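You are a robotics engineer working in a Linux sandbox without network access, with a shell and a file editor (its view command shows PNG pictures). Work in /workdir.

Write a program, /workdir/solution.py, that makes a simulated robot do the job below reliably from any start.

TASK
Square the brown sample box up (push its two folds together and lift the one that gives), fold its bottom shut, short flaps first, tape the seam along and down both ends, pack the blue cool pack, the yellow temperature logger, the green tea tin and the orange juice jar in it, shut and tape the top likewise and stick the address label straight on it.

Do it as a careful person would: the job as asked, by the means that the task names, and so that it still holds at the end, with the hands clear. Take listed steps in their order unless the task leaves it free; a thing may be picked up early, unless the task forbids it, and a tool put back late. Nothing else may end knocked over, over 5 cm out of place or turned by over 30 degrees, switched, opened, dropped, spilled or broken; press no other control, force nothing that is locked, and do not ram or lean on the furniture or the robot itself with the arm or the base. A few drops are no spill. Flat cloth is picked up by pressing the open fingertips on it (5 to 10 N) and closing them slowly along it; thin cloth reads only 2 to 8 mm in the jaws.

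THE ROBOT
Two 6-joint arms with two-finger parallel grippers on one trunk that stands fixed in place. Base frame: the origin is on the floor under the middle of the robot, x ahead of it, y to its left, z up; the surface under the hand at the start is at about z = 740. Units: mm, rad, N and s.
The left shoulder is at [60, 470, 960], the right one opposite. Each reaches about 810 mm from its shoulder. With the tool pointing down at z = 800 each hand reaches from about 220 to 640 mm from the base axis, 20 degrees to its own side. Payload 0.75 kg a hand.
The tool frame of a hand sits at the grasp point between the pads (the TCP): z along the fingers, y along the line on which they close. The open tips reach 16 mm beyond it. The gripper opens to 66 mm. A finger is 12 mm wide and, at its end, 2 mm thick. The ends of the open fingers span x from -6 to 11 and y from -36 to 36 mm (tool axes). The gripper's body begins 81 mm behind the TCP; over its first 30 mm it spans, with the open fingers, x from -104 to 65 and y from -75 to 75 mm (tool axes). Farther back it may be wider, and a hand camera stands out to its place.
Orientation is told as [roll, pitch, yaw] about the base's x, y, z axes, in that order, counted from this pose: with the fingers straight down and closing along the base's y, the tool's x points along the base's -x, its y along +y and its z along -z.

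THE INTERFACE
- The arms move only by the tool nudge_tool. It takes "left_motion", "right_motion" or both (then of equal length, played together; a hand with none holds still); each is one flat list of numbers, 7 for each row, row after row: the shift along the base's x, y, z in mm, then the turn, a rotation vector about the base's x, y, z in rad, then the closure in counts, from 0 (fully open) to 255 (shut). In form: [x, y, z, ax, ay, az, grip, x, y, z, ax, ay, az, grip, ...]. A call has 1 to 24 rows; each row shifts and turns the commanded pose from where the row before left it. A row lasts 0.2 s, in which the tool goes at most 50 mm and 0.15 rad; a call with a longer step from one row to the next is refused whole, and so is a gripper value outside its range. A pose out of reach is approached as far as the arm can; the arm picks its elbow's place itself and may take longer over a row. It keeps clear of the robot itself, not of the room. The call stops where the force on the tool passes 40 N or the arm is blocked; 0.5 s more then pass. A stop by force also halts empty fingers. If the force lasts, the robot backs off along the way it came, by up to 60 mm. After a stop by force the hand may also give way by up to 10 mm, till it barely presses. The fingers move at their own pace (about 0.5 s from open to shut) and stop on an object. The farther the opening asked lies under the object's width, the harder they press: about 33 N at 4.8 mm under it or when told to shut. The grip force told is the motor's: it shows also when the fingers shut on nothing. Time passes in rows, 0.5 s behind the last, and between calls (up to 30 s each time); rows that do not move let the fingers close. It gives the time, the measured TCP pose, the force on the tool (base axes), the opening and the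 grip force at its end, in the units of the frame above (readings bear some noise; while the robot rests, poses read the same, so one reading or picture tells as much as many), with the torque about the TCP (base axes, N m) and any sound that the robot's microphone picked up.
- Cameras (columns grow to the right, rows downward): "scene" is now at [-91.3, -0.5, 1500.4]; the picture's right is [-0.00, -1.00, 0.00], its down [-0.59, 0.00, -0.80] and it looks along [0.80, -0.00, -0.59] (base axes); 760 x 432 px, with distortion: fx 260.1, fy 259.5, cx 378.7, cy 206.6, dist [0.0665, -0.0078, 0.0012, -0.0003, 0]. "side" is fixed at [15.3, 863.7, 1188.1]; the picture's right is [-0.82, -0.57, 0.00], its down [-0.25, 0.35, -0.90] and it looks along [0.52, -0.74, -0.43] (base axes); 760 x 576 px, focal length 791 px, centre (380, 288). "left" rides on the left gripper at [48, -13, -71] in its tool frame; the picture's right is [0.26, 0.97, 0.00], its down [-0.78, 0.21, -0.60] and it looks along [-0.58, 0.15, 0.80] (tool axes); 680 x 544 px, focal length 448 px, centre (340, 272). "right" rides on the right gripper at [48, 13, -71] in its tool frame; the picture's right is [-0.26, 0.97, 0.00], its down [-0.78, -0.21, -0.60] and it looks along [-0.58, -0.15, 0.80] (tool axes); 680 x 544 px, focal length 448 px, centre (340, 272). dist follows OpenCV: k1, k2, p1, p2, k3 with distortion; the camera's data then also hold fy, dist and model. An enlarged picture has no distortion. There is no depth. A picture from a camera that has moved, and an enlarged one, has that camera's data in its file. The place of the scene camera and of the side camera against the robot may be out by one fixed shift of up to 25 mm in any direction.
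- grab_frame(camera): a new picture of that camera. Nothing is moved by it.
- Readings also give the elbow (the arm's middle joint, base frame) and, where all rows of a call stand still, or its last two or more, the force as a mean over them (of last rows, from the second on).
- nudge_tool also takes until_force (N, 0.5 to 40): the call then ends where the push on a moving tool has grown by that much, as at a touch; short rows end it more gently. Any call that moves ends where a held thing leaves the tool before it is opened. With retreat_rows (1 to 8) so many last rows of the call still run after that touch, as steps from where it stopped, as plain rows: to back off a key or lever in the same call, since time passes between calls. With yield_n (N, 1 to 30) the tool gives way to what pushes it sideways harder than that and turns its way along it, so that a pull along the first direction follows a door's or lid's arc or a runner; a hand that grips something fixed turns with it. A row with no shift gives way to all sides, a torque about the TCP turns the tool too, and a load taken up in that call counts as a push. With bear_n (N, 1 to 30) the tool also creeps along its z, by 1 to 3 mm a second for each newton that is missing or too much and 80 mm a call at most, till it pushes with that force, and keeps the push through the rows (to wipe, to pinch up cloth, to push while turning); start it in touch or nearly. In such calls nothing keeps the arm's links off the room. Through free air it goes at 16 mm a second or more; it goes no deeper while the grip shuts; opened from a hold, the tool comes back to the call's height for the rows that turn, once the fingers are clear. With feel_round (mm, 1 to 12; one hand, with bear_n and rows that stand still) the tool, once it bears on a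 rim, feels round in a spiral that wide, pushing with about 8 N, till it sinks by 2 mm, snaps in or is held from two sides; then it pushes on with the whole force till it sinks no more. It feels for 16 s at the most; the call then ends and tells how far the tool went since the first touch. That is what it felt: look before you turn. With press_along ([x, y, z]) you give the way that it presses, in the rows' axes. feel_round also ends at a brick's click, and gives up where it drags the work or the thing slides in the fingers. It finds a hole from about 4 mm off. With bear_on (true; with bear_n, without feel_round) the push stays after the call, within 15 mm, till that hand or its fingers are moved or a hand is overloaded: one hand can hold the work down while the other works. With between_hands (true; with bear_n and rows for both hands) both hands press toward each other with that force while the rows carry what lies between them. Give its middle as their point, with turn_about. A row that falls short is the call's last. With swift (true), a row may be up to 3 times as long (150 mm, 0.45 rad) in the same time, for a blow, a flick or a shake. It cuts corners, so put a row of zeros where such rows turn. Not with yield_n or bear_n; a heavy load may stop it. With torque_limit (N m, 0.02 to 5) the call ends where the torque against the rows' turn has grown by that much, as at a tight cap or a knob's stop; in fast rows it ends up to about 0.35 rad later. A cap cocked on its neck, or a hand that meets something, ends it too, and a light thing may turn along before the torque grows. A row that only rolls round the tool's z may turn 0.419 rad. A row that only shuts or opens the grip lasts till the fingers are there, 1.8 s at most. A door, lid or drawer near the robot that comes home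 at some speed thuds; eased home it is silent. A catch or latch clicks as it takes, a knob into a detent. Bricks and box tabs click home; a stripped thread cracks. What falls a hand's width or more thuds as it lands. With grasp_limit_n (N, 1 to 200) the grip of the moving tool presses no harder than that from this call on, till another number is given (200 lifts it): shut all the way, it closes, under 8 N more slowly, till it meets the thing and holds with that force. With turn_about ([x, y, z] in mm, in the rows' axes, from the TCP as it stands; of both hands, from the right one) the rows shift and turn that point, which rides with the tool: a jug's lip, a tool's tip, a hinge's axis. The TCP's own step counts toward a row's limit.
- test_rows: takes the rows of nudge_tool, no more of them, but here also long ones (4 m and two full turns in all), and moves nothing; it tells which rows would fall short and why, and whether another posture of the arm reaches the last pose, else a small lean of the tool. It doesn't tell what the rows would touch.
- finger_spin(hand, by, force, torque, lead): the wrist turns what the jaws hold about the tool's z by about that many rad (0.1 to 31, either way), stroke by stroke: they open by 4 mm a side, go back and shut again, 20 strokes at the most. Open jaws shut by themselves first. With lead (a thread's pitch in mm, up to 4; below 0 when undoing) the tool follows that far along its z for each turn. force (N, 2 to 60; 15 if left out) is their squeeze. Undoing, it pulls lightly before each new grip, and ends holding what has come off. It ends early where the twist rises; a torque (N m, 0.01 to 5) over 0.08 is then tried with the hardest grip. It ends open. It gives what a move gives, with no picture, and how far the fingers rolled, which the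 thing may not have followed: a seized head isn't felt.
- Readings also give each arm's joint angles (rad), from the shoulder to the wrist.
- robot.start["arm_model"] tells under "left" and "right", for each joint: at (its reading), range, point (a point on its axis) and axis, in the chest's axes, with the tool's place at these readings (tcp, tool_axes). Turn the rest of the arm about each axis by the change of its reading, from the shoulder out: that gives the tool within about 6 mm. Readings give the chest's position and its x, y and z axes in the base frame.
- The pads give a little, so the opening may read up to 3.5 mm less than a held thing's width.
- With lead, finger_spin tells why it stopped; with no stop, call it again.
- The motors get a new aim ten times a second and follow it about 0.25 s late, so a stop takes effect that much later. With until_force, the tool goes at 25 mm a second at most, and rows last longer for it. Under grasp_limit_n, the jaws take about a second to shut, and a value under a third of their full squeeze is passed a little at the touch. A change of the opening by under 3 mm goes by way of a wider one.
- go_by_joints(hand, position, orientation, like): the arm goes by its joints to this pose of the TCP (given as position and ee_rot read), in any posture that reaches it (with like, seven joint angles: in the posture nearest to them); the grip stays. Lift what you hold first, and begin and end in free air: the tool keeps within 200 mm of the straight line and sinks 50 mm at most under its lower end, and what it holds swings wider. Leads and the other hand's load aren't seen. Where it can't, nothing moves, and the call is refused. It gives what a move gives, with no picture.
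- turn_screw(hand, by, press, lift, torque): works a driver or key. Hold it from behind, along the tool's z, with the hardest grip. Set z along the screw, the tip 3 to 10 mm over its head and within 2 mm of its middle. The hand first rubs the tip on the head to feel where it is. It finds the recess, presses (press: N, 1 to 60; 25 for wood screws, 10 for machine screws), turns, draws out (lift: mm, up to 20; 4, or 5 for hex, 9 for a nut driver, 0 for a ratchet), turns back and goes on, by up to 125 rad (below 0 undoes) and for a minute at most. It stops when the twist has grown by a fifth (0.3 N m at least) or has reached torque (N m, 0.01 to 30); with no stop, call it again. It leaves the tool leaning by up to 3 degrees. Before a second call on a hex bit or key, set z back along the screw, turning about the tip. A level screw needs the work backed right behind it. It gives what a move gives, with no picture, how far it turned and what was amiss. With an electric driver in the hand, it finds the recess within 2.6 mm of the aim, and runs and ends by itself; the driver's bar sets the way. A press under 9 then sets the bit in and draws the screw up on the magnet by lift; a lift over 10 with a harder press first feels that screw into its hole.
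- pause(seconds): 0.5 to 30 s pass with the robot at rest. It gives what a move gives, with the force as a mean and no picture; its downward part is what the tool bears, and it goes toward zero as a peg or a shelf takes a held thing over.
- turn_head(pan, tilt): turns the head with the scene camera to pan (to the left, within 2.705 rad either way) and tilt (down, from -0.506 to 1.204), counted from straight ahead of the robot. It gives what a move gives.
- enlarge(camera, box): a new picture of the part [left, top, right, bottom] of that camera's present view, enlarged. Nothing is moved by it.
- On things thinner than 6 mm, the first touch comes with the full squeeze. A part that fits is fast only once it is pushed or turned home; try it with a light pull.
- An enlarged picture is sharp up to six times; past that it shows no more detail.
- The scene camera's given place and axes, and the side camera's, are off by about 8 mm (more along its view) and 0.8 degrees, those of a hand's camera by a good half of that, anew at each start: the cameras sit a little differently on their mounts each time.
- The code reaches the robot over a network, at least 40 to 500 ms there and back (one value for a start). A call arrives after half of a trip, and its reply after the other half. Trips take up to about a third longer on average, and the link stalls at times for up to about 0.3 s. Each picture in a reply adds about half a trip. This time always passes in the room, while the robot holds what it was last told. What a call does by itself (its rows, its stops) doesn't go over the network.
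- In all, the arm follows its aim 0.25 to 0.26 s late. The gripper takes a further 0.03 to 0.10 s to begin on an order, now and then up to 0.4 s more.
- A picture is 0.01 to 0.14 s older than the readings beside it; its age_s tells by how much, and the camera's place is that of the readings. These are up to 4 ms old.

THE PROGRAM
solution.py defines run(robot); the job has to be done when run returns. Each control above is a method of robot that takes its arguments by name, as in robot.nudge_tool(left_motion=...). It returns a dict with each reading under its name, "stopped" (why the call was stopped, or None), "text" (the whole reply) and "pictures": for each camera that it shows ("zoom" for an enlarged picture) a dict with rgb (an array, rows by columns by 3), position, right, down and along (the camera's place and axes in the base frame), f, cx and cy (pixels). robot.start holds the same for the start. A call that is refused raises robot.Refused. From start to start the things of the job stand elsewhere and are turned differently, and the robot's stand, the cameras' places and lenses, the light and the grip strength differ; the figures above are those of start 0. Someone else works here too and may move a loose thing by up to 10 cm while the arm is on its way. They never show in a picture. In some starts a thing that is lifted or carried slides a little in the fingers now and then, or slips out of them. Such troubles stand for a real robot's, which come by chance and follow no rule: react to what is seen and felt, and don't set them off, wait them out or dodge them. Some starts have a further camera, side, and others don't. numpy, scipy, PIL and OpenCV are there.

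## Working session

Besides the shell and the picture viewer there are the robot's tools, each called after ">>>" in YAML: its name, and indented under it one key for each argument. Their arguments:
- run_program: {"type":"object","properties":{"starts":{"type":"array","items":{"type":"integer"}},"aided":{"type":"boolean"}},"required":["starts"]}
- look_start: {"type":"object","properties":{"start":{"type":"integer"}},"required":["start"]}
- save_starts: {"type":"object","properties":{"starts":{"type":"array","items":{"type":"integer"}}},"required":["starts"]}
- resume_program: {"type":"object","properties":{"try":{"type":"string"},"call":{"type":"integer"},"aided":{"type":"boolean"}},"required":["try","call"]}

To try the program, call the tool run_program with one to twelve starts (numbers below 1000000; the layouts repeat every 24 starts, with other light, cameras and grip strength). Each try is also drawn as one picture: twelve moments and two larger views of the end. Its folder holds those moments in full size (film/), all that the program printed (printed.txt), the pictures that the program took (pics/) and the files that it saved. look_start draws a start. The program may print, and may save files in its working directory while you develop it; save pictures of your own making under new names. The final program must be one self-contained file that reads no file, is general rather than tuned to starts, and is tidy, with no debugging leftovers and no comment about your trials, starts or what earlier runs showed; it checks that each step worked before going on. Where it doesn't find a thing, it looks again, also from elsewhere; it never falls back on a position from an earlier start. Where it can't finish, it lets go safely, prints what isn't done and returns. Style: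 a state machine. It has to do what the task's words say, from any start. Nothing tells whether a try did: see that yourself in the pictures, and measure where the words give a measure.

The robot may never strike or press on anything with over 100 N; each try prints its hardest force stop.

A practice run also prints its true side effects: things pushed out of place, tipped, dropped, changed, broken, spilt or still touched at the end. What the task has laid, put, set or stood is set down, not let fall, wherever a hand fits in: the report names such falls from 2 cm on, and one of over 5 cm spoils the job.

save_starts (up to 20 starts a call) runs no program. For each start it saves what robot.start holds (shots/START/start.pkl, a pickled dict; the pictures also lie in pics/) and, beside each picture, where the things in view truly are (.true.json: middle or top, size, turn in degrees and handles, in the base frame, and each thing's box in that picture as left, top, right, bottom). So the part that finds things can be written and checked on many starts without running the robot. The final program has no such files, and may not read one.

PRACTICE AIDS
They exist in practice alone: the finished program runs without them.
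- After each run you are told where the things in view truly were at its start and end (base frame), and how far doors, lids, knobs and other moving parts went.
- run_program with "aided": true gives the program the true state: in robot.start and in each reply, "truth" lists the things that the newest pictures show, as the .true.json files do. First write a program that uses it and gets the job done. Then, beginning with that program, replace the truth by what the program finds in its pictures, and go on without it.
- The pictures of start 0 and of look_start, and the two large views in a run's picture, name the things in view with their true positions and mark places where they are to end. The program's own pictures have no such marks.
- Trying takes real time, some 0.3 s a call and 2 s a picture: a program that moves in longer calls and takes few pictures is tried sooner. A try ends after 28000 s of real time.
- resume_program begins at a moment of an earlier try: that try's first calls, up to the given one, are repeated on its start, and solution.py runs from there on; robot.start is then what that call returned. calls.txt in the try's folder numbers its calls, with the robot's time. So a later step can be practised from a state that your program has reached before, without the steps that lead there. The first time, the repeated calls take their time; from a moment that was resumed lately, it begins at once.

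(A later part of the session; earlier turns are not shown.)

```bash
cd /workdir && cat src/20_arm.py
```

```text
# ---------------------------------------------------------------- the arms

SHOULDER = vec(60, -470, 960)
UPPER_ARM, UPPER_ARM_BEND, FOREARM, HAND = 305.85, 0.196, 300.0, 199.8
JOINT_LOW = vec(-3.0, -1.75, 0.42, -3.0, -1.75, -3.0)
JOINT_HIGH = vec(3.0, 1.19, 3.0, 3.0, 2.12, 3.0)
DEAD_BAND = np.radians([0.17, 1.12, 0.4, 0.18, 0.25, 0.25])
DROOP = np.radians([0.3, 0.22, 0.16, 0.4, 0.4, 2.0])            # rad per N m of the arm's own weight
SOFTNESS = np.radians([0.36, 0.5, 0.19, 0.7, 0.32, 4.2])        # rad per N m of a load
SWEEP = vec(500, 500, 400, 200, 220, 100)                       # mm that the hand goes for one rad
SHORTFALL = vec(0.01, 0.015, 0.1, 0.06, 0.04, 0.2)              # by so much a joint may fall short at its end
WRIST_BEND = 0.22                                               # rows do not lead a straighter wrist well
OPENING = 66.0
TIP = vec(4, 0, 16)                                             # middle of the fingertips, tool axes
HAND_BALLS = np.array([(x, s * y, z, radius) for s in (1, -1) for x, y, z, radius in (
    (4, 30, 6, 10), (8, 40, -20, 18), (10, 45, -52, 24), (0, 50, -100, 30), (52, 6, -78, 15), (-82, 6, -102, 27),
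    (0, 8, -135, 38), (0, 8, -195, 40))], float)
CLUTTER = Block(on_table(0, 0, 0), (2000, 2000, 78))             # all that lies about on the table
BASE_PLATE = Block(shift(0, 0, 740), (190, 2000, 100))
SURROUNDINGS = [CLUTTER, BASE_PLATE, Block(shift(-130, 0, 1200), (90, 90, 600))]


def about_z(a):
    return np.array([[np.cos(a), -np.sin(a), 0], [np.sin(a), np.cos(a), 0], [0, 0, 1]])


def about_y(a):
    return np.array([[np.cos(a), 0, np.sin(a)], [0, 1, 0], [-np.sin(a), 0, np.cos(a)]])


def room(track):
    """How far (rad) the joints stay from their ends along a track; below zero it is out of reach."""
    return min((track - JOINT_LOW).min(), (JOINT_HIGH - track).min())


def wrist_turn(a, b):
    """If the wrist straightens between two postures: those just before and after, alike in all other joints."""
    if a[4] * b[4] >= 0:
        return ()
    straight = a + (b - a) * a[4] / (a[4] - b[4])
    return [straight + np.copysign(WRIST_BEND, q[4]) * np.eye(6)[4] for q in (a, b)]


def gap(balls, others):
    return (cdist(balls[:, :3], others[:, :3]) - balls[:, 3:] - others[:, 3]).min()


class Arm:
    """One arm: its kinematics, how its readings are off, and how its soft joints trail a command."""

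    def __init__(self, side, start):
        self.side = side
        self.sign = 1 if side == "left" else -1
        self.mirror = np.diag([1.0, -self.sign, 1.0, 1.0])
        self.shoulder = place(self.mirror, SHOULDER)
        self.offsets = np.zeros(6)
        self.stand = np.eye(4)
        self.load, self.load_balls = (0.0, np.zeros(3)), np.zeros((0, 4))
        self.push, self.pushing, self.push_point = np.zeros(3), np.zeros(3), TIP
        self.read(start)
        self.told_mount = inverse(self.told) @ camera_pose(start["pictures"][side])
        self.mount = self.told_mount
        self.opening = min(self.width, OPENING)
        self.aim_joints = self.joints
        self.lead = np.zeros(6)
        self.bias = np.zeros(6)
        self.command = self.command_for(self.joints, self.lead)

    def read(self, reply):
        side = self.side
        axes = Rotation.from_euler("xyz", reply[side + "_ee_rot"]).as_matrix()
        self.told = pose(reply[side + "_position"], axes) @ DOWN
        self.joints = np.delete(np.array(reply[side + "_joint angles"], float), 2)
        self.width = reply[side + "_grip_width"]
        self.force = np.array(reply[side + "_contact_force"], float)

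    def set_errors(self, errors):
        """Joint offsets (6), the shoulder's shift and tilt (5), the camera's seat (6)."""
        self.offsets = np.radians(errors[:6])
        self.stand = pose(self.shoulder) @ twist(np.r_[errors[6:11], 0]) @ pose(-self.shoulder)
        self.mount = self.told_mount @ twist(errors[11:17])

    @staticmethod
    def links(q):
        """Elbow, wrist, joint axes and tool axes of a right arm."""
        waist = about_z(q[0])
        fore = waist @ about_y(q[1] + q[2])
        rolled = fore @ about_z(q[3])
        tool = rolled @ about_y(q[4]) @ about_z(q[5])
        elbow = SHOULDER + UPPER_ARM * (waist @ about_y(q[1] + UPPER_ARM_BEND))[:, 2]
        axes = np.array([Z, waist[:, 1], waist[:, 1], fore[:, 2], rolled[:, 1], tool[:, 2]])
        return elbow, elbow + FOREARM * fore[:, 2], axes, tool

    def ideal_pose(self, q):
        _, wrist, _, tool = self.links(q)
        return self.mirror @ pose(wrist + HAND * tool[:, 2], tool) @ self.mirror

    def ideal_joints(self, T, near=None):
        """Of the wrist's two postures this takes the one nearest to `near`, else the one bent forward."""
        T = self.mirror @ T @ self.mirror
        wrist = T[:3, 3] - HAND * T[:3, 2] - SHOULDER
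        bend = np.arccos(np.clip((wrist @ wrist - UPPER_ARM ** 2 - FOREARM ** 2) / (2 * UPPER_ARM * FOREARM), -1, 1))
        waist = np.arctan2(wrist[1], wrist[0])
        lean = (np.arctan2(np.hypot(*wrist[:2]), wrist[2])
                - np.arctan2(FOREARM * np.sin(bend), UPPER_ARM + FOREARM * np.cos(bend)))
        W = (about_z(waist) @ about_y(lean + bend)).T @ T[:3, :3]
        postures = [vec(waist, lean - UPPER_ARM_BEND, bend + UPPER_ARM_BEND, np.arctan2(s * W[1, 2], s * W[0, 2]),
                        s * np.arccos(np.clip(W[2, 2], -1, 1)), np.arctan2(s * W[2, 1], -s * W[2, 0])) for s in (1, -1)]
        return postures[near is not None and int(np.cos(postures[0][3] - near[3]) < 0)]

    def pose_at(self, q):
        return self.stand @ self.ideal_pose(q + self.offsets)

    def joints_for(self, T, near=None):
        return self.ideal_joints(inverse(self.stand) @ T, near) - self.offsets

    def track(self, poses, near):
        """The joints along a path that sets out from the posture `near`."""
        return np.unwrap(list(itertools.accumulate(poses, lambda q, T: self.joints_for(T, q), initial=near)), axis=0)[1:]

    def reach(self, poses, near):
        """The same within the joints' ranges."""
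        track = self.track(poses, near)
        reached = np.clip(track, JOINT_LOW - 0.02, JOINT_HIGH + 0.02)
        if (np.abs(track - reached) > SHORTFALL).any():
            raise Trouble("the %s arm does not reach" % self.side)
        return reached

    def postures(self, T):
        q = self.joints_for(T)
        return q, self.joints_for(T, q + np.pi)

    def ease(self, path):
        """How well the arm can follow a path (below zero: not at all), and the posture to begin it in."""
        poses, rated = finely(path), []
        for q in self.postures(path[0]):
            track = self.track(poses, q)
            score = min(room(track), np.abs(track[:, 4]).min() / 1.5, 0.3)
            rated.append((score * (1 - 0.04 * np.abs(q - self.aim_joints).sum()) if score > 0 else score, q))
        return max(rated, key=lambda pair: pair[0])

    def within_reach(self, T):
        """The same pose, drawn toward the shoulder if it lies too far out."""
        out = place(T, -HAND * Z) - self.shoulder
        return pose(-unit(out) * max(np.linalg.norm(out) - 580, 0)) @ T

    def balls(self, q):
        """Balls (x, y, z, radius) that cover the hand, its load and the forearm."""
        elbow, wrist, _, _ = self.links(q)
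        hand = np.vstack([HAND_BALLS, self.load_balls])
        return np.column_stack([np.vstack([place(self.pose_at(q), hand[:, :3]), place(self.mirror, np.linspace(wrist, elbow, 6))]),
                                np.r_[hand[:, 3], [32] * 6]])

    def fingers(self):
        """The corners of each finger, in the tool's axes."""
        sections = (((-1.5, 9), (0, 2), 16), ((-12, 32), (0, 22), -45))
        return [[(x, s * (self.width / 2 + y), z) for xs, ys, z in sections for x in xs for y in ys] for s in (1, -1)]

    def corrected(self, told, joints):
        return self.pose_at(joints) @ inverse(self.ideal_pose(joints)) @ told

    @property
    def now(self):
        return self.corrected(self.told, self.joints)

    @property
    def goal(self):
        return self.pose_at(self.aim_joints)

    def trail(self):
        """How far the fingertips are from where they were sent."""
        return place(self.now, TIP) - place(self.goal, TIP)

    def sag(self, q):
        """How far the joints give under the arm's weight, its load and what it pushes with."""
        elbow, wrist, axes, tool = self.links(q)
        pivots = np.array([SHOULDER, SHOULDER, elbow, wrist, wrist, wrist])
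        hand = pose(wrist + HAND * tool[:, 2], tool) @ self.mirror

        def torque(force, at, joints=6):
            return (np.cross(at - pivots, force) * axes).sum(1) * (np.arange(6) < joints) / 1000

        own = (torque(-7.8 * Z, 0.35 * SHOULDER + 0.65 * elbow, 2) + torque(-6.9 * Z, (elbow + wrist) / 2, 3)
               + torque(-6.4 * Z, wrist + tool @ vec(-12, 0, 70)))
        weight, centre = self.load
        return DROOP * own + SOFTNESS * (torque(-weight * Z, place(hand, centre))
                                         + torque(-place(self.mirror, self.pushing), place(hand, self.push_point)))

    def command_for(self, q, lead):
        """The command that brings the joints to q in spite of their friction and their load."""
        T = self.ideal_pose(q)
        T = stepped(T, step(self.ideal_pose(q + self.sag(q) - lead), T))
        return pose(T[:3, 3] + self.bias[:3], T[:3, :3] @ spin(self.bias[3:]))

    def learn_bias(self, gain):
        """Takes up what the arm, at rest in free air, is off its aim."""
        miss = step(self.told, self.ideal_pose(self.aim_joints))
        self.bias += gain * np.r_[miss[:3], self.told[:3, :3].T @ miss[3:]]
        self.lead_by(gain * (self.aim_joints - self.ideal_joints(self.told, self.aim_joints)))

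    def lead_by(self, change):
        """Joints that are to move are sent ahead by what their friction holds back."""
        self.lead = np.clip(self.lead + 6 * change, -DEAD_BAND, DEAD_BAND)

    def row_to(self, q):
        self.lead_by(q - self.aim_joints)
        self.aim_joints = q
        self.pushing = self.pushing + (self.push - self.pushing) / max(1.0, np.linalg.norm(self.push - self.pushing) / 4)
        row = step(self.command, self.command_for(q, self.lead))
        row /= max(1.0, np.linalg.norm(row[:3]) / 49.5, np.linalg.norm(row[3:]) / 0.149)
        self.command = stepped(self.command, row)
        return [*map(float, row), float(np.clip(255 * (1 - self.opening / OPENING), 0, 255))]

    def restart(self):
        """After a stop the command lies where the arm stands."""
        self.aim_joints, self.lead = self.joints, np.zeros(6)
        self.push = self.pushing = np.zeros(3)
        self.command = self.command_for(self.joints, self.lead)


class Rig:
    """The robot: moves the arms along true poses and takes pictures with true camera poses."""

    def __init__(self, robot):
        self.robot = robot
        self.left, self.right = Arm("left", robot.start), Arm("right", robot.start)
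        self.arms = (self.left, self.right)
        self.head = robot.start["pictures"]["scene"]
        self.head_error = np.eye(4)
        self.obstacles = []
        self.gains = {}

    def call(self, name, **arguments):
        try:
            reply = getattr(self.robot, name)(**arguments)
        except self.robot.Refused as refusal:
            raise Trouble("the robot refused: %s" % refusal) from None
        if "left_position" in reply:
            for arm in self.arms:
                arm.read(reply)
        return reply

    def play(self, tracks, free, **options):
        """Plays a list of joint angles for each arm, one to a row."""
        count = max(map(len, tracks.values()))
        size = -(-count // -(-count // 24))
        for first in range(0, count, size):
            rows = {arm.side + "_motion": [number for i in range(first, min(first + size, count))
                                           for number in arm.row_to(track[min(i, len(track) - 1)])]
                    for arm, track in tracks.items()}
            reply = self.call("nudge_tool", **rows, **options)
            if reply["stopped"] or "out of reach" in reply["text"]:
                for arm in self.arms if reply["stopped"] else tracks:
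                    arm.restart()
                reason = reply["stopped"] or "a pose was out of reach"
                raise Slip(reason) if "left the tool" in reason else Trouble(reason)
            if free:
                for arm in tracks:
                    arm.learn_bias(0.6)
        for arm in tracks:
            arm.aim_joints = arm.joints_for(arm.goal, arm.joints)

    def move(self, paths, speed=120.0, rate=35.0, free=False, rest=1, **options):
        """Moves in straight lines through poses; `paths` maps each arm to a pose or a list of poses.

        With `free` nothing is touched on the way, so that what an arm is off can be corrected.
        """
        paths = {arm: [arm.goal] + (path if isinstance(path, list) else [path]) for arm, path in paths.items()}
        legs = max(map(len, paths.values())) - 1
        paths = {arm: path + path[-1:] * (legs + 1 - len(path)) for arm, path in paths.items()}
        steps = {arm: [step(a, b) for a, b in zip(path, path[1:])] for arm, path in paths.items()}
        seconds = [max(max(np.linalg.norm(s[i][:3]) / speed, np.degrees(np.linalg.norm(s[i][3:])) / rate, 1e-3)
                       for s in steps.values()) for i in range(legs)]
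        seconds = [np.ceil(s / 0.2) * 0.2 if s > 0.15 else s for s in seconds]
        ends = np.r_[0, np.cumsum(seconds)]
        marks = np.interp(np.linspace(0, ends[-1], int(np.ceil(ends[-1] / 0.2 - 1e-6)) + 1)[1:], ends, range(legs + 1))
        tracks = {}
        for arm, path in paths.items():
            poses = [stepped(path[i], steps[arm][i] * (mark - i))
                     for mark, i in zip(marks, np.minimum(marks.astype(int), legs - 1))]
            tracks[arm] = arm.reach(poses + poses[-1:] * rest, arm.aim_joints)
        self.play(tracks, free, **options)

    def route(self, arm, goal, others):
        """Postures, one to a row, that lead to the posture `goal` clear of the scene and of the balls `others`."""
        def clearance(q):
            balls = arm.balls(q)
            return min(gap(balls, others), *((block.distance(balls[:, :3]) - balls[:, 3]).min()
                                             for block in SURROUNDINGS + self.obstacles))

        def fine(corners):
            corners = corners[:1] + [q for a, b in zip(corners, corners[1:]) for q in (*wrist_turn(a, b), b)]
            return np.vstack([np.linspace(a, b, 2 + int(np.abs((b - a) * SWEEP).max() / 20)) for a, b in zip(corners, corners[1:])])

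        def worst(postures):
            gone = np.r_[0, np.cumsum(np.abs(np.diff(postures, axis=0) * SWEEP).max(1))]
            wanted = np.minimum(20, np.minimum(ends[0] + 0.1 * gone, ends[1] + 0.1 * (gone[-1] - gone)) - 4)
            return min(clearance(q) - least for q, least in zip(postures, wanted))

        def paced(postures):
            poses = [arm.ideal_pose(q) for q in postures]
            rows = np.cumsum([0] + [max(np.linalg.norm(s[:3]) / 42, np.linalg.norm(s[3:]) / 0.135, np.abs(d).max() / 0.2, 1e-3)
                                    for s, d in zip(map(step, poses, poses[1:]), np.diff(postures, axis=0))])
            marks = np.linspace(0, rows[-1], int(np.ceil(rows[-1])) + 1)[1:]
            return np.column_stack([np.interp(marks, rows, joint) for joint in postures.T])

        start, dice = arm.aim_joints, np.random.default_rng(0)
        ends = clearance(start), clearance(goal)
        detours = [[]]
        for size in np.linspace(0.15, 1, 30):
            away = np.r_[dice.uniform((-0.7, -0.9, -0.5), (0.2, -0.2, 0.5)), dice.uniform(-0.4, 0.4, 3) * (1, 0, 1)] * size
            detours += [[(start + goal) / 2 + away], [start + away, goal + away]]
        for vias in detours:
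            corners = [start, *(np.clip(q, JOINT_LOW, JOINT_HIGH) for q in vias), goal]
            if worst(fine(corners)) >= 0:
                return [q for a, b in zip(corners, corners[1:]) for q in (*paced(fine([a, b])), b, b)][:-1]
        raise Trouble("the %s arm finds no free way" % arm.side)

    def swing(self, goals):
        """Goes by the joints through free air. A goal is a pose, or a path: the arm gets ready to follow it."""
        tracks = {}
        for arm, goal in goals.items():
            path, q = (goal, arm.ease(goal)[1]) if isinstance(goal, list) else ([goal], arm.joints_for(goal))
            q = arm.reach(finely(path), q)[0]
            other = self.left if arm is self.right else self.right
            track = self.route(arm, q, other.balls(tracks[other][-1] if tracks else other.aim_joints))
            flips = q[4] * arm.aim_joints[4] < 0
            if tracks and (flips or gap(np.vstack([*map(arm.balls, track)]), np.vstack([*map(other.balls, tracks[other])])) < 30):
                self.play(tracks, True)
                tracks = {}
            tracks[arm] = self.straighten_through(arm, track) if flips else track
        self.play(tracks, True)

    def straighten_through(self, arm, track):
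        """Follows a track past the place where the wrist is straight, which rows cannot pass; gives the rest."""
        before, after = max(map(wrist_turn, [arm.aim_joints] + track, track), key=len)
        self.play({arm: [q for q in track if q[4] / before[4] > 1] + [before]}, False)
        arm.aim_joints, arm.lead, arm.bias = after, np.zeros(6), np.zeros(6)
        arm.command = arm.command_for(arm.aim_joints, arm.lead)
        reply = self.call("go_by_joints", hand=arm.side, position=arm.command[:3, 3].tolist(),
                          orientation=Rotation.from_matrix((arm.command @ DOWN)[:3, :3]).as_euler("xyz").tolist(),
                          like=np.insert(arm.aim_joints, 2, 0.0).tolist())
        if reply["stopped"] or np.abs(arm.joints - arm.aim_joints).max() > 0.8:
            arm.restart()
            raise Trouble("the %s wrist did not turn over" % arm.side)
        return [q for q in track[:-1] if q[4] / after[4] > 1] + track[-1:]

    def settle(self, *arms, within=1.5):
        """Corrects arms that stand in free air till they are at their goals."""
        for _ in range(4):
            misses = {arm: step(arm.now, arm.goal) for arm in arms}
            off = [arm for arm, miss in misses.items()
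                   if np.linalg.norm(miss[:3]) > within or np.linalg.norm(miss[3:]) > within / 150]
            if not off:
                return
            self.play({arm: [arm.aim_joints] * 2 for arm in off}, True)

    def jaws(self, openings, rows=4, **options):
        for arm, opening in openings.items():
            arm.opening = opening
        self.play({arm: [arm.aim_joints] * rows for arm in openings}, False, **options)

    def press(self, forces):
        """Makes arms push with these forces (N) where they stand, till told otherwise."""
        for arm, force in forces.items():
            arm.push = np.asarray(force, float)
        rows = 2 + int(max(np.linalg.norm(arm.push - arm.pushing) for arm in forces) / 4)
        self.play({arm: [arm.aim_joints] * rows for arm in forces}, False)

    def develop(self, camera, picture):
        if camera not in self.gains:
            self.gains[camera] = white_balance(picture["rgb"])
        return View(picture, self.gains[camera])

    def hand_view(self, arm):
        view = self.develop(arm.side, self.call("grab_frame", camera=arm.side)["pictures"][arm.side])
        view.joints, view.told = arm.joints, view.pose @ inverse(arm.told_mount)
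        view.pose = arm.corrected(view.told, view.joints) @ arm.mount
        view.hidden = finger_mask(arm, view, 10) > 0
        return view

    def face_table(self):
        self.call("turn_head", pan=0.0, tilt=0.9)
        self.head = self.call("grab_frame", camera="scene")["pictures"]["scene"]

    def head_view(self, points):
        """An enlarged picture from the head that shows all these points."""
        whole = View(self.head)
        pixels = whole.project(points)
        size = vec(*whole.rgb.shape[1::-1])
        half = size / 2 * min(1.0, (np.ptp(pixels, axis=0) / size).max() * 1.06)
        middle = np.clip((pixels.min(0) + pixels.max(0)) / 2, half, size - half)
        box = [int(round(v)) for v in (*(middle - half), *(middle + half))]
        view = self.develop("scene", self.call("enlarge", camera="scene", box=box)["pictures"]["zoom"])
        view.told = view.pose
        view.pose = self.head_error @ view.told
        view.hidden = robot_mask(self.arms, view) > 0
        return view
```

```bash
cd /workdir && cat src/50_things.py src/55_paths.py
```

```text
# ---------------------------------------------------------------- finding things

COLOURS = {                     # hue from and to, saturations at which it begins to count and counts fully, least value
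    "card": (14, 48, 0.1, 0.36, 0.08), "orange": (14, 44, 0.45, 0.58, 0.12), "red": (-25, 12, 0.33, 0.48, 0.1),
    "yellow": (40, 72, 0.25, 0.4, 0.2), "green": (90, 172, 0.17, 0.32, 0.08), "blue": (185, 228, 0.3, 0.46, 0.1)}
ON_TABLE, IN_HAND = (60, 60, 0, 0, 0, 25), (15, 2, 3, 0, 10, 0)     # how far a thing may lie off its guess
END, SIDE, TOP, FLOOR = 123.7, 88.7, 52.5, -45.3                    # the squared box's faces, from its middle
LONG_HINGE, SHORT_HINGE = (87.0, 50.5), (122.0, 46.7)               # how far out and how far up
ROLL, ROLLER = vec(82, 26.3, 30), vec(182.5, -36.3, 30)             # in the tape gun's frame
LABEL_HEIGHT = 75.0


def colour_mask(view, colour):
    """How much each pixel has of this colour, from zero to one."""
    if colour not in view.masks:
        hue, saturation, value = hsv(cv2.GaussianBlur(view.rgb, (0, 0), 0.7))
        if colour == "white":
            usual, brightest = np.percentile(value * (saturation < 0.3), (55, 99.9))
            view.masks[colour] = (saturation < 0.3) & (value > max((usual + brightest) / 2, 1.5 * usual))
        else:
            first, last, faint, full, least = COLOURS[colour]
            view.masks[colour] = ((hue > first) & (hue < last) & (value > least)) * np.clip((saturation - faint) / (full - faint), 0, 1)
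        if colour == "card":        # in deep shade it is only a little less blue than the table
            red, green, blue = cv2.GaussianBlur(np.float32(view.rgb) + 1, (0, 0), 1.6).transpose(2, 0, 1)
            shaded = (value > 0.07) & (value < 0.24) & (saturation < 0.36) & (red > 0.85 * green)
            view.masks[colour] = np.maximum(view.masks[colour], shaded * np.clip((green / blue - 1.07) / 0.09, 0, 1))
    return view.masks[colour] * np.float32(~(view.hidden | view.shaded))


def tape_contrast(view, face, places):
    """How much redder than the card a strip along a face's x axis is at both its edges, at these places."""
    def contrast(x):
        red, green, blue = np.log(view.plan(face @ shift(x, 0, 0), 3, 48, 1).mean(0) + 4).T
        redness = np.convolve(2 * red - green - blue, np.ones(7) / 7, "same")
        return max(min(redness[middle + 17 * side] - redness[middle + 31 * side] for side in (1, -1)) for middle in range(34, 63))

    return vec(*map(contrast, places))


def areas_in_box(view, centre):
    """How much of each of the goods shows in the open box. The jar is told by its cap, which glare is not to pass for."""
    *coloured, pale = [np.uint8(view.plan(centre, 80, 110, 1, colour_mask(view, thing.colours[-1])) > 0.5) for thing in goods()]
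    others = cv2.morphologyEx(cv2.medianBlur(sum(coloured), 5), cv2.MORPH_CLOSE, np.ones((31, 31)))
    cap = cv2.morphologyEx(pale * (cv2.dilate(others, np.ones((11, 11))) == 0), cv2.MORPH_OPEN, np.ones((7, 7)))
    return [patch.sum() for patch in (*coloured, cap)]


def spot_signs(view):
    """Blocks for the wide white signs that lean at the back of the table."""
    plan = view.plan(on_table(740, 0, 0), 220, 600, 4, colour_mask(view, "white"))
    patches = cv2.morphologyEx(np.uint8(plan.T > 0.5), cv2.MORPH_CLOSE, np.ones((5, 5)))
    signs = []
    for contour in cv2.findContours(patches, cv2.RETR_EXTERNAL, cv2.CHAIN_APPROX_SIMPLE)[0]:
        corners = cv2.approxPolyDP(cv2.convexHull(contour), 4, True)[:, 0] * 4 + (520, -600)
        for a, b in zip(corners, np.roll(corners, -1, axis=0)):
            if a[1] - b[1] > 250:
                foot = on_table(*(a + b) / 2, heading(a - b) - 90)
                signs.append(Block(foot @ turn(Y, 30) @ shift(50, 0, 150), (50, np.linalg.norm(a - b) / 2, 150)))
    return signs


def brick(xs, ys, zs, rounded=0.0):
    corners = np.array(list(itertools.product(xs, ys, zs)), float)
    inward = np.sign(corners.mean(0) - corners) * rounded * 0.6
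    return np.vstack([corners + inward * (1 - axis) for axis in (X, Y, Z)]) if rounded else corners


def drum(radius, zs, x=0.0, y=0.0):
    return np.array([(x + radius * cos(a), y + radius * sin(a), z) for z in zs for a in range(0, 360, 15)])


class Outline:
    """Points on the visible outline of a thing's parts, and where their colours end in a picture."""

    def __init__(self, view, colours, parts, reach):
        points = np.vstack(parts)
        pixels = view.project(points)
        self.view, self.scale = view, view.focal[0] / max(place(inverse(view.pose), points)[:, 2].mean(), 60)
        spacing = max(2.5, np.ptp(np.clip(pixels, 0, 700), axis=0).sum() / 110)
        drawn, starts, rows = np.zeros(view.rgb.shape[:2], np.uint8), np.cumsum([0, *map(len, parts)]), []
        for i in sorted(range(len(parts)), key=lambda i: -np.linalg.norm(parts[i].mean(0) - view.eye)):
            label = 1 + colours.index(colours[i])
            order = starts[i] + paint(drawn, pixels[starts[i]:starts[i + 1]], label)
            order = np.r_[order, order[0]]
            round_it = np.r_[0, np.cumsum(np.linalg.norm(np.diff(pixels[order], axis=0), axis=1))]
            share, side = np.modf(np.interp(np.arange(0.5, min(round_it[-1], 9000), spacing), round_it, range(len(order))))
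            rows.append(np.column_stack([order[side.astype(int)], order[side.astype(int) + 1], share, 0 * share + label]))
        first, second, share, label = np.vstack(rows).T
        self.first, self.second, self.share = first.astype(int), second.astype(int), share[:, None]
        tangent = pixels[self.second] - pixels[self.first]
        self.normal = tangent[:, ::-1] * (1, -1) / (np.linalg.norm(tangent, axis=1, keepdims=True) + 1e-9)
        spots = self.spots(points)

        def beside(image, offset, outside):
            return ndimage.map_coordinates(image, (spots + offset * self.normal).T[::-1], order=0, cval=outside)

        covered = np.uint8(view.hidden | view.shaded)
        within = beside(drawn, -1.5, 255)
        rim = ((within == label) | (within == 255)) & (beside(drawn, 2, 0) != label) & (beside(drawn, 4, 0) != label)
        clear = beside(covered, -2, 1) + beside(covered, 2, 1) == 0
        self.found, self.good = spots.copy(), np.zeros(len(spots), bool)
        for colour in set(colours):
            chosen = rim & clear & (label == 1 + colours.index(colour))
            self.search(colour_mask(view, colour), covered, chosen, max(reach * self.scale, 2.5))
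        self.seen, self.unseen = (rim & clear).sum(), (rim & ~clear).sum()

    def spots(self, points):
        pixels = self.view.project(points)
        return pixels[self.first] * (1 - self.share) + pixels[self.second] * self.share

    def search(self, mask, covered, chosen, reach):
        """Moves the chosen points to where the colour falls off most steeply."""
        pitch = reach / 20
        width = max(8, round(2.5 / pitch))
        offsets = np.arange(-20 - width, 21 + width) * pitch
        lines = self.found[chosen, None] + self.normal[chosen, None] * offsets[:, None]
        sums, unseen = np.cumsum(sample(mask, lines), axis=1), np.cumsum(sample(covered, lines, 1), axis=1)
        fall = (2 * sums[:, width:-width] - sums[:, :-2 * width] - sums[:, 2 * width:]
                - unseen[:, 2 * width:] + unseen[:, width:-width]) / width
        offsets = offsets[width:-width] + pitch / 2
        best = (fall - 0.25 * np.abs(offsets) / reach).argmax(1)
        self.found[chosen] += self.normal[chosen] * offsets[best, None]
        self.good[chosen] = fall[np.arange(len(best)), best] > 0.25

    def misses(self, points):
        return ((self.spots(points) - self.found) * self.normal).sum(1)[self.good] / self.scale


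class Thing:
    """Convex coloured parts in a frame that rests on the table. The first part is the one that catches the eye."""

    reaches = (16, 10, 6, 4)    # how far from the outline its edges are looked for, round by round
    enough = 0.5                # so much of the outline has to agree with a picture

    def __init__(self, name, period, *parts):
        self.name, self.period = name, period
        self.colours, self.solids = map(list, zip(*parts))
        self.frame = None
        self.way_home = None    # the poses it went through when it was lifted from its place
        self.astray = False     # whether it has got out of its place through the robot
        self.shape = self.play = np.zeros(0)

    def parts(self, shape):
        return self.solids

    def points(self):
        return place(self.frame, np.vstack(self.parts(self.shape)))

    def off(self, frame):
        """How far the thing lies from a frame: its shift in mm and its turn in degrees, added up."""
        moved = inverse(frame) @ self.frame
        return np.linalg.norm(moved[:2, 3]) + abs(wrap(heading(moved[:, 0]), self.period)) * self.period / 360

    def blocks(self):
        return [Block(self.frame @ pose((part.min(0) + part.max(0)) / 2), np.ptp(part, axis=0) / 2) for part in self.parts(self.shape)]

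    def fit(self, views, guess, freedom=ON_TABLE, reaches=None, dice=None, doubt=0.0):
        """Gives the share of the outline that agrees with the pictures, the frame and the shape that fit best.

        Of the hidden outline, the share `doubt` counts as not agreeing.
        """
        spread, reaches = np.r_[freedom, self.play], reaches or self.reaches
        free = np.eye(len(spread))[:, spread > 0]
        values = np.zeros(free.shape[1]) if dice is None else dice.normal(0, np.r_[spread[:6] / 4, self.play]) @ free

        def state(v):
            return guess @ twist((free @ v)[:6]), self.shape + (free @ v)[6:]

        def misses(v):
            frame, shape = state(v)
            points = place(frame, np.vstack(self.parts(shape)))
            return np.concatenate([outline.misses(points) for outline in outlines])

        for reach in reaches:
            frame, shape = state(values)
            outlines = [Outline(view, self.colours, [place(frame, part) for part in self.parts(shape)], reach) for view in views]
            values = robust_fit(misses, values, spread[spread > 0], max(reach / 4, 0.8), rounds=2)
        agreed = (np.abs(misses(values)) < max(2.5, reaches[-1] / 3)).sum()
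        seen, unseen = np.sum([(outline.seen, outline.unseen) for outline in outlines], axis=0)
        return (agreed / max(seen + doubt * unseen, 0.35 * (seen + unseen), 1), *state(values))

    def shows_in(self, view):
        """Whether the thing is where it was last known to be, in a picture that may show only a part of it."""
        return self.fit([view], self.frame, (8, 8, 0, 0, 0, 6), (8, 5))[0] > 0.4

    def track(self, view):
        """The best fit near where the thing was last known to be; one that shifts it has to be clearly better."""
        def likelihood(fit):
            return fit[0] - np.interp(self.off(fit[1]), (10, 30), (0, 0.1))

        dice = np.random.default_rng(0)
        best = max((self.fit([view], self.frame, reaches=self.reaches[first:]) for first in (0, -3)), key=likelihood)
        for _ in range(8):
            if best[0] < 0.85:
                best = max(best, self.fit([view], self.frame, dice=dice), key=likelihood)
        return best

    def spot(self, view):
        """Tries the thing on every patch of its colour; gives the best fit."""
        def likelihood(fit):
            turned = 0 if self.frame is None else wrap(heading(fit[1][:, 0]) - heading(self.frame[:, 0]), self.period)
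            return fit[0] - abs(turned) / 600

        middle = self.parts(self.shape)[0].mean(0)
        area = np.prod(np.ptp(self.parts(self.shape)[0], axis=0)[:2])
        mask = cv2.morphologyEx(np.uint8(colour_mask(view, self.colours[0]) > 0.6), cv2.MORPH_CLOSE, np.ones((3, 3)))
        _, _, stats, centres = cv2.connectedComponentsWithStats(mask)
        fits = []
        for pixels, at in zip(stats[1:, 4], view.at_height(centres[1:], TABLE + middle[2])):
            size = pixels * (np.linalg.norm(at - view.eye) / view.focal[0]) ** 2 / area
            if 0.15 < size < 6 and 120 < at[0] < 850 and abs(at[1]) < 780:
                fits += [self.fit([view], on_table(*at[:2], yaw) @ shift(*-middle[:2], 0), reaches=[*area ** 0.5 * vec(0.45, 0.2)], doubt=0.4)
                         for yaw in range(0, self.period, 30)]
        fits = sorted(fits, key=lambda fit: -fit[0])[:4]
        return max([self.fit([view], fit[1], doubt=0.4) for fit in fits], key=likelihood, default=(0.0, None, None))


class Box(Thing):
    """The box. Its shape: the angle of its corners, then how far its upper flaps (+x, -x, +y, -y) are folded in."""

    reaches = (40, 22, 12, 6, 4)

    def __init__(self):
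        super().__init__("box", 180, *[("card", None)] * 5)
        self.stage = "lying"
        self.shape, self.play = vec(2, 0, 0, 0, 0), np.zeros(5)

    def middle(self, shape):
        """The box's own axes in its frame: x across, y along it, z toward the end that is worked on."""
        if self.stage == "lying":
            return shift(0, -WIDTH / 2 * cos(shape[0]), SIDE + WIDTH / 2 * (sin(shape[0]) - 1)) @ turn(Y, -90)
        return shift(0, 0, HALF_TUBE if self.stage == "bottom" else TOP)

    @property
    def centre(self):
        return self.frame @ self.middle(self.shape)

    @property
    def top(self):
        """Axes on the shut upper end: x along the seam, the way the tape is laid."""
        return self.centre @ shift(0, 0, TOP) @ turn(Z, 90)

    def end_wall(self, angle):
        """Axes on the end wall where the tape ends (0) or begins (180): x runs down it."""
        return self.top @ turn(Z, angle) @ shift(END, 0, 0) @ turn(Y, 90)

    def parts(self, shape):
        across = sin(shape[0]) * X - cos(shape[0]) * Y
        walls = [(s * WIDTH / 2 * across, s * Y, LENGTH / 2, LONG_HINGE[1]) for s in (1, -1)]
        walls += [(s * LENGTH / 2 * Y, -s * across, WIDTH / 2, SHORT_HINGE[1]) for s in (1, -1)]
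        tube, flaps = [], []
        for (middle, along, half, up), angle in zip(walls, shape[1:]):
            outward = vec(along[1], -along[0], 0)
            way, face = cos(angle) * Z - sin(angle) * outward, sin(angle) * Z + cos(angle) * outward
            tube += [middle + (SIDE - WIDTH / 2) * outward + end * along + z * Z
                     for end in (-half, half) for z in (-TOP if self.stage == "top" else -up - FLAP, up)]
            flaps.append([middle + 2 * outward + up * Z + CARD / 2 * face + length * way + end * along
                          for length in (-2, FLAP) for end in (3 - half, half - 3)])
        return [place(self.middle(shape), part) for part in [tube] + flaps]

    def spot(self, view):
        fits, known = [], self.shape
        for self.shape in [vec(angle, 0, 0, 0, 0) for angle in (2, 45, 88)] if self.stage == "lying" else [known]:
            fits.append(super().spot(view))
        self.shape = known
        return max(fits, key=lambda fit: fit[0])

    def stands_out(self, view, flap, angle):
        """Whether card is seen where a flap would show beside the box if it stood at this angle."""
        outlines = np.zeros((2, *view.rgb.shape[:2]), np.uint8)
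        for image, shape in zip(outlines, (self.shape, np.where(np.arange(5) == flap, angle, self.shape))):
            for part in self.parts(shape):
                paint(image, view.project(place(self.frame, part)), 1)
        beside = (outlines[1] > cv2.dilate(outlines[0], np.ones((5, 5), np.uint8))) & ~view.hidden & ~view.shaded
        return colour_mask(view, "card")[beside].sum() / max(beside.sum(), 150)

    def blocks(self):
        points = np.vstack(self.parts(self.shape))
        return [Block(self.frame @ pose((points.min(0) + points.max(0)) / 2), np.ptp(points, axis=0) / 2)]


class Label(Thing):
    """The label on its feeder; its -x end overhangs."""

    enough = 0.8

    def __init__(self):
        super().__init__("address label", 180, ("white", brick((-57, 57), (-38, 38), (LABEL_HEIGHT,) * 2)))

    def blocks(self):
        return [Block(self.frame @ shift(26, 0, LABEL_HEIGHT / 2), (57, 62, LABEL_HEIGHT / 2))]


def tape_gun():
    """The gun as it lies on its side; its frame is under the place where it is gripped, x toward its nose."""
    return Thing("tape gun", 360, ("red", drum(37, (54, 56), *ROLL[:2])), ("red", drum(37, (4, 6), *ROLL[:2])),
                 ("orange", drum(54, (5, 55), *ROLL[:2])), gun_handle())


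def gun_handle():
    return "red", brick((-108, 16), (-10.6, 10.6), (15, 45), 6)


def goods():
    return [Thing("cool pack", 180, ("blue", brick((-55, 55), (-27, 27), (0, 24), 5))),
            Thing("temperature logger", 180, ("yellow", brick((-37.5, 37.5), (-20, 20), (0, 20), 4))),
            Thing("tea tin", 30, ("green", drum(26, (0, 40)))),
            Thing("juice jar", 90, ("orange", brick((-21, 21), (-21, 21), (0, 44), 6)), ("white", drum(16.5, (46, 61))))]
# ---------------------------------------------------------------- where the hands go

SLIDE = 135.0                   # how far the box is slid to the right while it is squared
OFF_END = END + 12              # where the middle of the gun's roller is while it rolls on an end wall
GUN_GRIP = aim((5, 0, 31), -Z, -Y)


def tips(frame, at, along, closing, point=TIP):
    """The tool pose that puts a point of the fingertips at a place given in `frame`."""
    return frame @ aim(at, along, closing) @ pose(-point)


def raised(T, height):
    return shift(0, 0, height) @ T


def on_flat_box(frame, sign, height=0.0):
    return tips(frame, (-20, sign * 150 - WIDTH / 2, 11 + height), (sin(15), 0, -cos(15)), Y)


def on_fold(frame, sign, angle, back=0.0):
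    """A hand on the lying box when its corners have opened to `angle`.

    The left fingertips stand on the table and lean so that their corners meet the middle of the fold. The right
    hand has one finger behind its fold and the other just over the box.
    """
    frame = frame @ shift(0, sign * back, 0)
    if sign < 0:
        return on_right_wall(frame, angle, np.interp(angle, (2, 90, 132), (170, 161, 155)), np.interp(angle, (108, 132), (80, 66)))
    steep = min(65, 130 - angle)
    at = (0, LENGTH / 2 + 1, 10 * cos(steep) + np.interp(angle, (30, 45), (0, 4)))
    return tips(frame, at, (0, -cos(steep), -sin(steep)), X, vec(-1.3, 0, 16))


def on_right_wall(frame, angle, out=155.0, steep=66.0):
    off = np.interp(angle, (2, 90), (8, 4))
    at = (0, -LENGTH / 2 - out * cos(angle) - off * sin(angle), 3.7 + out * sin(angle) - off * cos(angle))
    return tips(frame, at, (0, cos(steep), -sin(steep)), Y, vec(4, -33, 16))


def on_end(sign, height, roll, lean):
    """Fingertips on an end wall, in the box's axes. At no roll they stand side by side and a lean points them down."""
    return tips(shift(0, sign * END, height) @ turn(Y, roll), (0, 0, 0), (0, -sign * cos(lean), -sin(lean)), sign * X)


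def standing_up(box, sign, station):
    """This and the next two give a list of the box's poses on its way, each with a hand's hold on it."""
    lifted, upright = raised(box.centre, 90), raised(station, HALF_TUBE - 1)
    poses = [box.centre, lifted, *between(lifted, raised(upright, 40), 3), upright]
    return [(B, on_end(sign, 0, 60, lean)) for B, lean in zip(poses, (28, 28, 20, 12, 4, 4))]    # aslant they keep it square


def shifting(box, sign, station):
    """The box is lifted while it stands on its flaps, and slid once it stands on its bottom."""
    lift, height, roll, lean = (15, 8, 230, -52) if box.stage == "bottom" else (0, 25, 220, -65)
    first, last = box.centre, station @ box.middle(box.shape)
    poses = [first, raised(first, lift), *between(raised(first, lift), raised(last, lift), 3), raised(last, -1)]
    return [(B, on_end(1, height, roll, lean) if sign > 0 else on_end(-1, height - 3, -54, 54)) for B in poses]


def turning_over(box, sign, station):
    poses = [box.centre] + [raised(station, 178) @ turn(Y, angle) for angle in range(0, -181, -30)]
    poses.append(raised(poses[-1], TOP - 179))
    return [(B, on_end(sign, -15, 180, lean)) for B, lean in zip(poses, (-35, -35, -15, 0, 0, 0, 15, 35, 35))]


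def flap_point(hinge, angle, length, off):
    """How far out and up a point beside a flap's outer face lies when the flap is folded in by `angle`."""
    return hinge[0] - length * sin(angle) + off * cos(angle), hinge[1] + length * cos(angle) + off * sin(angle)


def on_short_flap(centre, sign, angle):
    out, up = flap_point(SHORT_HINGE, angle, 70, 3)
    steep = np.interp(angle, (0, 90, 150), (50, 70, 90))
    return tips(centre, (0, sign * (out - 2), up), (0, -sign * cos(steep), -sin(steep)), -sign * X, vec(-1.3, 0, 16))


def on_long_flap(centre, sign, angle):
    out, up = flap_point(LONG_HINGE, angle, np.interp(angle, (40, 90), (68, 62)), 6)
    return tips(centre @ shift(sign * out, 0, up) @ turn(Z, 25), (0, 0, 0), (-sign * cos(52), 0, -sin(52)), sign * Y)


def inside_long_flap(centre, sign, angle):
    out, up = flap_point(LONG_HINGE, angle, 62, -6)
    return tips(centre, (sign * out, sign * 10, up), (sign * np.interp(-angle, (0, 60), (0, 0.3)), -sign * 0.5, -0.87), sign * X)


def astride_seam(top, height):
    return tips(top, (40, 0, height), (-cos(55), 0, -sin(55)), Y)


def beside_seam(top, height):
    return tips(top @ shift(-10, -68, height) @ turn(Z, 14), (0, 0, 0), (0, cos(45), -sin(45)), -X)


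def gun_at(top, along, height, slope):
    """The gun's frame with its roller over the seam and its handle rising by `slope` from the way it goes.

    Where the handle lies flat it veers toward the shoulder, which cannot lift the gun at full stretch, and the gun is
    canted to keep the hand off the robot's plate. Where it is steep the gun is aimed a little aside, as the wrist gives.
    """
    nose, cant = vec(-cos(slope), 0, -sin(slope)), turn(X, np.interp(slope, (30, 60), (14, 0)), (0, 0, -22))
    aside, veer = np.interp(slope, (66, 80), (0, 6)), turn(Y, np.interp(slope, (30, 60, 100, 125), (9, 0, 0, 9)))
    return top @ cant @ pose((along, aside, height), np.column_stack([nose, np.cross(Y, nose), Y])) @ veer @ pose(-ROLLER)


def on_edge(T, aside):
    """The way up with the gun. Hanging flat it would swivel in the fingers, so it is rolled on edge on its nose."""
    level = pose(T[:3, 3]) @ turn(Z, heading(T[:, 0]))
    grip = turn(X, np.degrees(np.arcsin(T[2, 1]))) @ inverse(level) @ T
    return [level @ shift(0, aside + more, height) @ turn(Z, yaw) @ turn(X, roll) @ turn(Z, -dip) @ grip
            for roll, dip, yaw, more, height in ((30, 0, 0, 0, 13), (58, 18, -3, 15, 66), (73, 18, -22, 15, 150))]


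def straight_up(T):
    return [raised(T, 110)]


def item_grip(height, lean):
    return aim((0, 0, height), (-sin(lean), 0, -cos(lean)), -Y)


def label_grip(bearing):
    """A pinch on the label's overhanging corner, clear of the feeder's edge."""
    at = (np.interp(bearing, (45, 90), (-42, -50)), -21, LABEL_HEIGHT)
    return tips(np.eye(4), at, (cos(35) * cos(bearing), cos(35) * sin(bearing), -sin(35)), Z)
```

```bash
cd /workdir && grep -n "" runs/065_start21/notes.txt | sed -n 1,400p | grep -E "==|^[0-9]+:T|!" | sed -n 20,70p | cut -c1-200; ./lg 065_21 333 349 | cut -c1-220; ./tw 065_21 333 349 box 2>&1 | cut -c1-220; ls runs/065_start21/views | awk -F_ '$1>=320 && $1<=370'
```

```text
67:  ! 181 ['heard: rip, rip']
70:  ! 184 ['heard: rip']
72:  ! 185 ['heard: rip']
74:  ! 186 ['heard: snap']
77:== return_gun bottom call 189 t 441 cpu 20
80:== check_tape bottom call 203 t 478 cpu 21
87:== turn_over bottom call 210 t 490 cpu 22
96:== check_turned bottom call 247 t 569 cpu 23
101:== spread_flaps top call 252 t 577 cpu 23
105:== pack top call 261 t 598 cpu 24
110:== check_packed top call 282 t 638 cpu 25
112:== pack top call 285 t 644 cpu 25
117:== check_packed top call 308 t 688 cpu 26
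119:== pack top call 311 t 694 cpu 26
124:== check_packed top call 331 t 735 cpu 27
126:== pack top call 334 t 742 cpu 27
132:== check_packed top call 362 t 797 cpu 28
134:== fold_short_flaps top call 365 t 802 cpu 28
141:== fold_long_flaps top call 393 t 866 cpu 31
161:== fold_short_flaps top call 459 t 996 cpu 37
172:== fold_long_flaps top call 504 t 1084 cpu 41
192:== fold_short_flaps top call 570 t 1213 cpu 48
203:== fold_long_flaps top call 615 t 1302 cpu 51
223:== fold_short_flaps top call 682 t 1432 cpu 58
234:== fold_long_flaps top call 724 t 1517 cpu 63
254:== fold_short_flaps top call 792 t 1649 cpu 69
265:== fold_long_flaps top call 836 t 1739 cpu 74
334 742 l tip [386.7  36.4 998.7] off [ 1.  -1.1 -1.8] r[-0.3  0.1 -0.2] F[ 1.2 -1.3 -2.9] w64 q4 0.96 | r tip [ 291.3 -490.1 1058. ] off [-4.7 -0.1  4. ] r[ 0.1 -0.6 -0.4] F[-0.6 -0.5  0.9] w0 q4 1.59
336 746 l tip [382.2 216.6 846.7] off [ 0.7 -2.6  4.1] r[-0.7 -0.7 -0.2] F[ 5.  -3.4 10.5] w64 q4 1.23 | r tip [ 291.3 -490.1 1058. ] off [-4.7 -0.1  4. ] r[ 0.1 -0.6 -0.4] F[ 0.   0.3 -0.2] w0 q4 1.59
338 749 l tip [396.5 250.  793.5] off [2.5 1.5 0.2] r[-0.6 -0.5  1.2] F[ 3.7 -1.9  9.2] w64 q4 1.08 | r tip [ 291.3 -490.1 1058.1] off [-4.7 -0.1  4.1] r[ 0.1 -0.6 -0.4] F[ 0.2  0.2 -0.8] w0 q4 1.59
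339 750 l tip [395.2 250.5 793.3] off [1.3 2.  0.1] r[-0.1 -0.4  1.1] F[1.4 2.1 7.5] w64 q4 1.09 | r tip [ 291.3 -490.1 1058.1] off [-4.7 -0.1  4.1] r[ 0.1 -0.6 -0.4] F[-0.1 -0.3 -0.3] w0 q4 1.59
340 752 l tip [394.  249.9 793. ] off [ 0.1  1.4 -0.3] r[0.1 0.2 0.1] F[2.2 1.2 7.4] w64 q4 1.09 | r tip [ 291.3 -490.1 1058.1] off [-4.7 -0.1  4.1] r[ 0.1 -0.6 -0.4] F[ 0.  -0.2 -0.4] w0 q4 1.59
342 754 l tip [395.8 261.6 754.9] off [-3.4 -2.3 -1.9] r[ 0.2  0.7 -1.1] F[ 1.2 -2.2  4.9] w64 q4 0.98 | r tip [ 291.3 -490.1 1058.1] off [-4.7 -0.1  4.1] r[ 0.1 -0.6 -0.4] F[-0.3  0.7  0. ] w0 q4 1.59
343 757 l tip [396.4 262.6 754.5] off [-2.9 -1.3 -2.2] r[ 0.3  0.6 -1.2] F[ 2.6 -3.5 10.3] w43 q4 0.98 | r tip [ 291.3 -490.1 1058.1] off [-4.7 -0.1  4.1] r[ 0.1 -0.6 -0.4] F[0.1 0.6 0.3] w0 q4 1.59
344 759 l tip [397.3 264.  861.9] off [-2.   0.  -4.8] r[ 0.3  1.1 -1.3] F[-0.3 -0.3 -5.6] w43 q4 1.24 | r tip [ 291.3 -490.1 1058.1] off [-4.7 -0.1  4.1] r[ 0.1 -0.6 -0.4] F[ 0.2  0.3 -0.4] w0 q4 1.59
346 770 l tip [310.3  82.8 955.3] off [-2.5 -0.2 -1.4] r[-0.3 -0.2 -0.7] F[0.7 0.9 1.5] w43 q4 1.78 | r tip [ 291.3 -490.1 1058.1] off [-4.7 -0.1  4.1] r[ 0.1 -0.6 -0.4] F[-0.2  0.6  1.1] w0 q4 1.59
348 772 l tip [290.4  81.4 956.3] off [ 0.8  0.7 -0.4] r[-0.4  0.1 -0.1] F[ 2.  -2.2 -1.9] w43 q4 1.83 | r tip [ 291.3 -490.1 1058.1] off [-4.7 -0.1  4.1] r[ 0.1 -0.6 -0.4] F[ 0.5 -0.4  0. ] w0 q4 1.59
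333 grab_ 0 btf=-35 bw=91 fbf=90 ftf=-36 lbf=90 lw=89 rw=89 | box [471, 4, 792] yaw -93 tilt 90 
334 pause 742 btf=-35 bw=91 fbf=90 ftf=-36 lbf=90 lw=89 rw=89 | box [471, 4, 792] yaw -93 tilt 90 
335 enlar 0 btf=-35 bw=91 fbf=90 ftf=-36 lbf=90 lw=89 rw=89 | box [471, 4, 792] yaw -93 tilt 90 
336 nudge 746 bbf=90 btf=-35 bw=91 fbf=90 ftf=-36 lbf=90 ltf=-10 lw=89 rbf=90 | box [471, 4, 792] yaw -93 tilt 90 
337 grab_ 0 bbf=90 btf=-35 bw=91 fbf=90 ftf=-36 lbf=90 ltf=-10 lw=89 rbf=90 | box [471, 4, 792] yaw -93 tilt 90 
338 nudge 749 bbf=90 btf=-35 bw=91 fbf=90 ftf=-36 lbf=90 ltf=-76 lw=89 rbf=90 | box [457, -25, 792] yaw -102 tilt 90 
339 nudge 750 bbf=90 btf=-35 bw=91 fbf=90 ftf=-36 lbf=90 ltf=-76 lw=89 rbf=90 | box [455, -25, 792] yaw -102 tilt 90 
340 nudge 752 bbf=90 btf=-35 bw=91 fbf=90 ftf=-36 lbf=90 ltf=-77 lw=89 rbf=90 | box [450, -27, 792] yaw -103 tilt 90 
341 grab_ 0 bbf=90 btf=-35 bw=91 fbf=90 ftf=-36 lbf=90 ltf=-77 lw=89 rbf=90 | box [450, -27, 792] yaw -103 tilt 90 
342 nudge 754 bbf=90 btf=-34 bw=91 fbf=90 ftf=-35 lbf=90 ltf=-113 lw=89 rbf=90 | box [443, -29, 792] yaw -105 tilt 90 
343 nudge 757 bbf=90 btf=-34 bw=91 fbf=90 ftf=-35 lbf=90 ltf=-113 lw=89 rbf=90 | box [443, -29, 792] yaw -105 tilt 90 
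344 nudge 759 bbf=90 btf=-34 bw=91 fbf=90 ftf=-35 lbf=90 ltf=-64 lw=89 rbf=90 | box [443, -29, 792] yaw -105 tilt 90 
345 nudge 765 bbf=90 btf=-34 bw=91 fbf=90 ftf=-35 lbf=90 ltf=-64 lw=89 | box [443, -29, 792] yaw -105 tilt 90 
346 nudge 770 bbf=90 btf=-34 bw=91 fbf=90 ftf=-35 lbf=90 ltf=-64 lw=89 | box [443, -29, 792] yaw -105 tilt 90 
347 enlar 0 bbf=90 btf=-34 bw=91 fbf=90 ftf=-35 lbf=90 ltf=-64 lw=89 | box [443, -29, 792] yaw -105 tilt 90 
348 nudge 772 bbf=90 btf=-34 bw=91 fbf=90 ftf=-35 lbf=90 ltf=-64 lw=89 | box [443, -29, 792] yaw -105 tilt 90 
349 enlar 0 bbf=90 btf=-34 bw=91 fbf=90 ftf=-35 lbf=90 ltf=-64 lw=89 | box [443, -29, 792] yaw -105 tilt 90 
0321_head.pkl
0321_head.png
0333_left.pkl
0333_left.png
0335_head.pkl
0335_head.png
0337_left.pkl
0337_left.png
0341_left.pkl
0341_left.png
0347_head.pkl
0347_head.png
0349_head.pkl
0349_head.png
0364_left.pkl
0364_left.png
0366_head.pkl
0366_head.png
```

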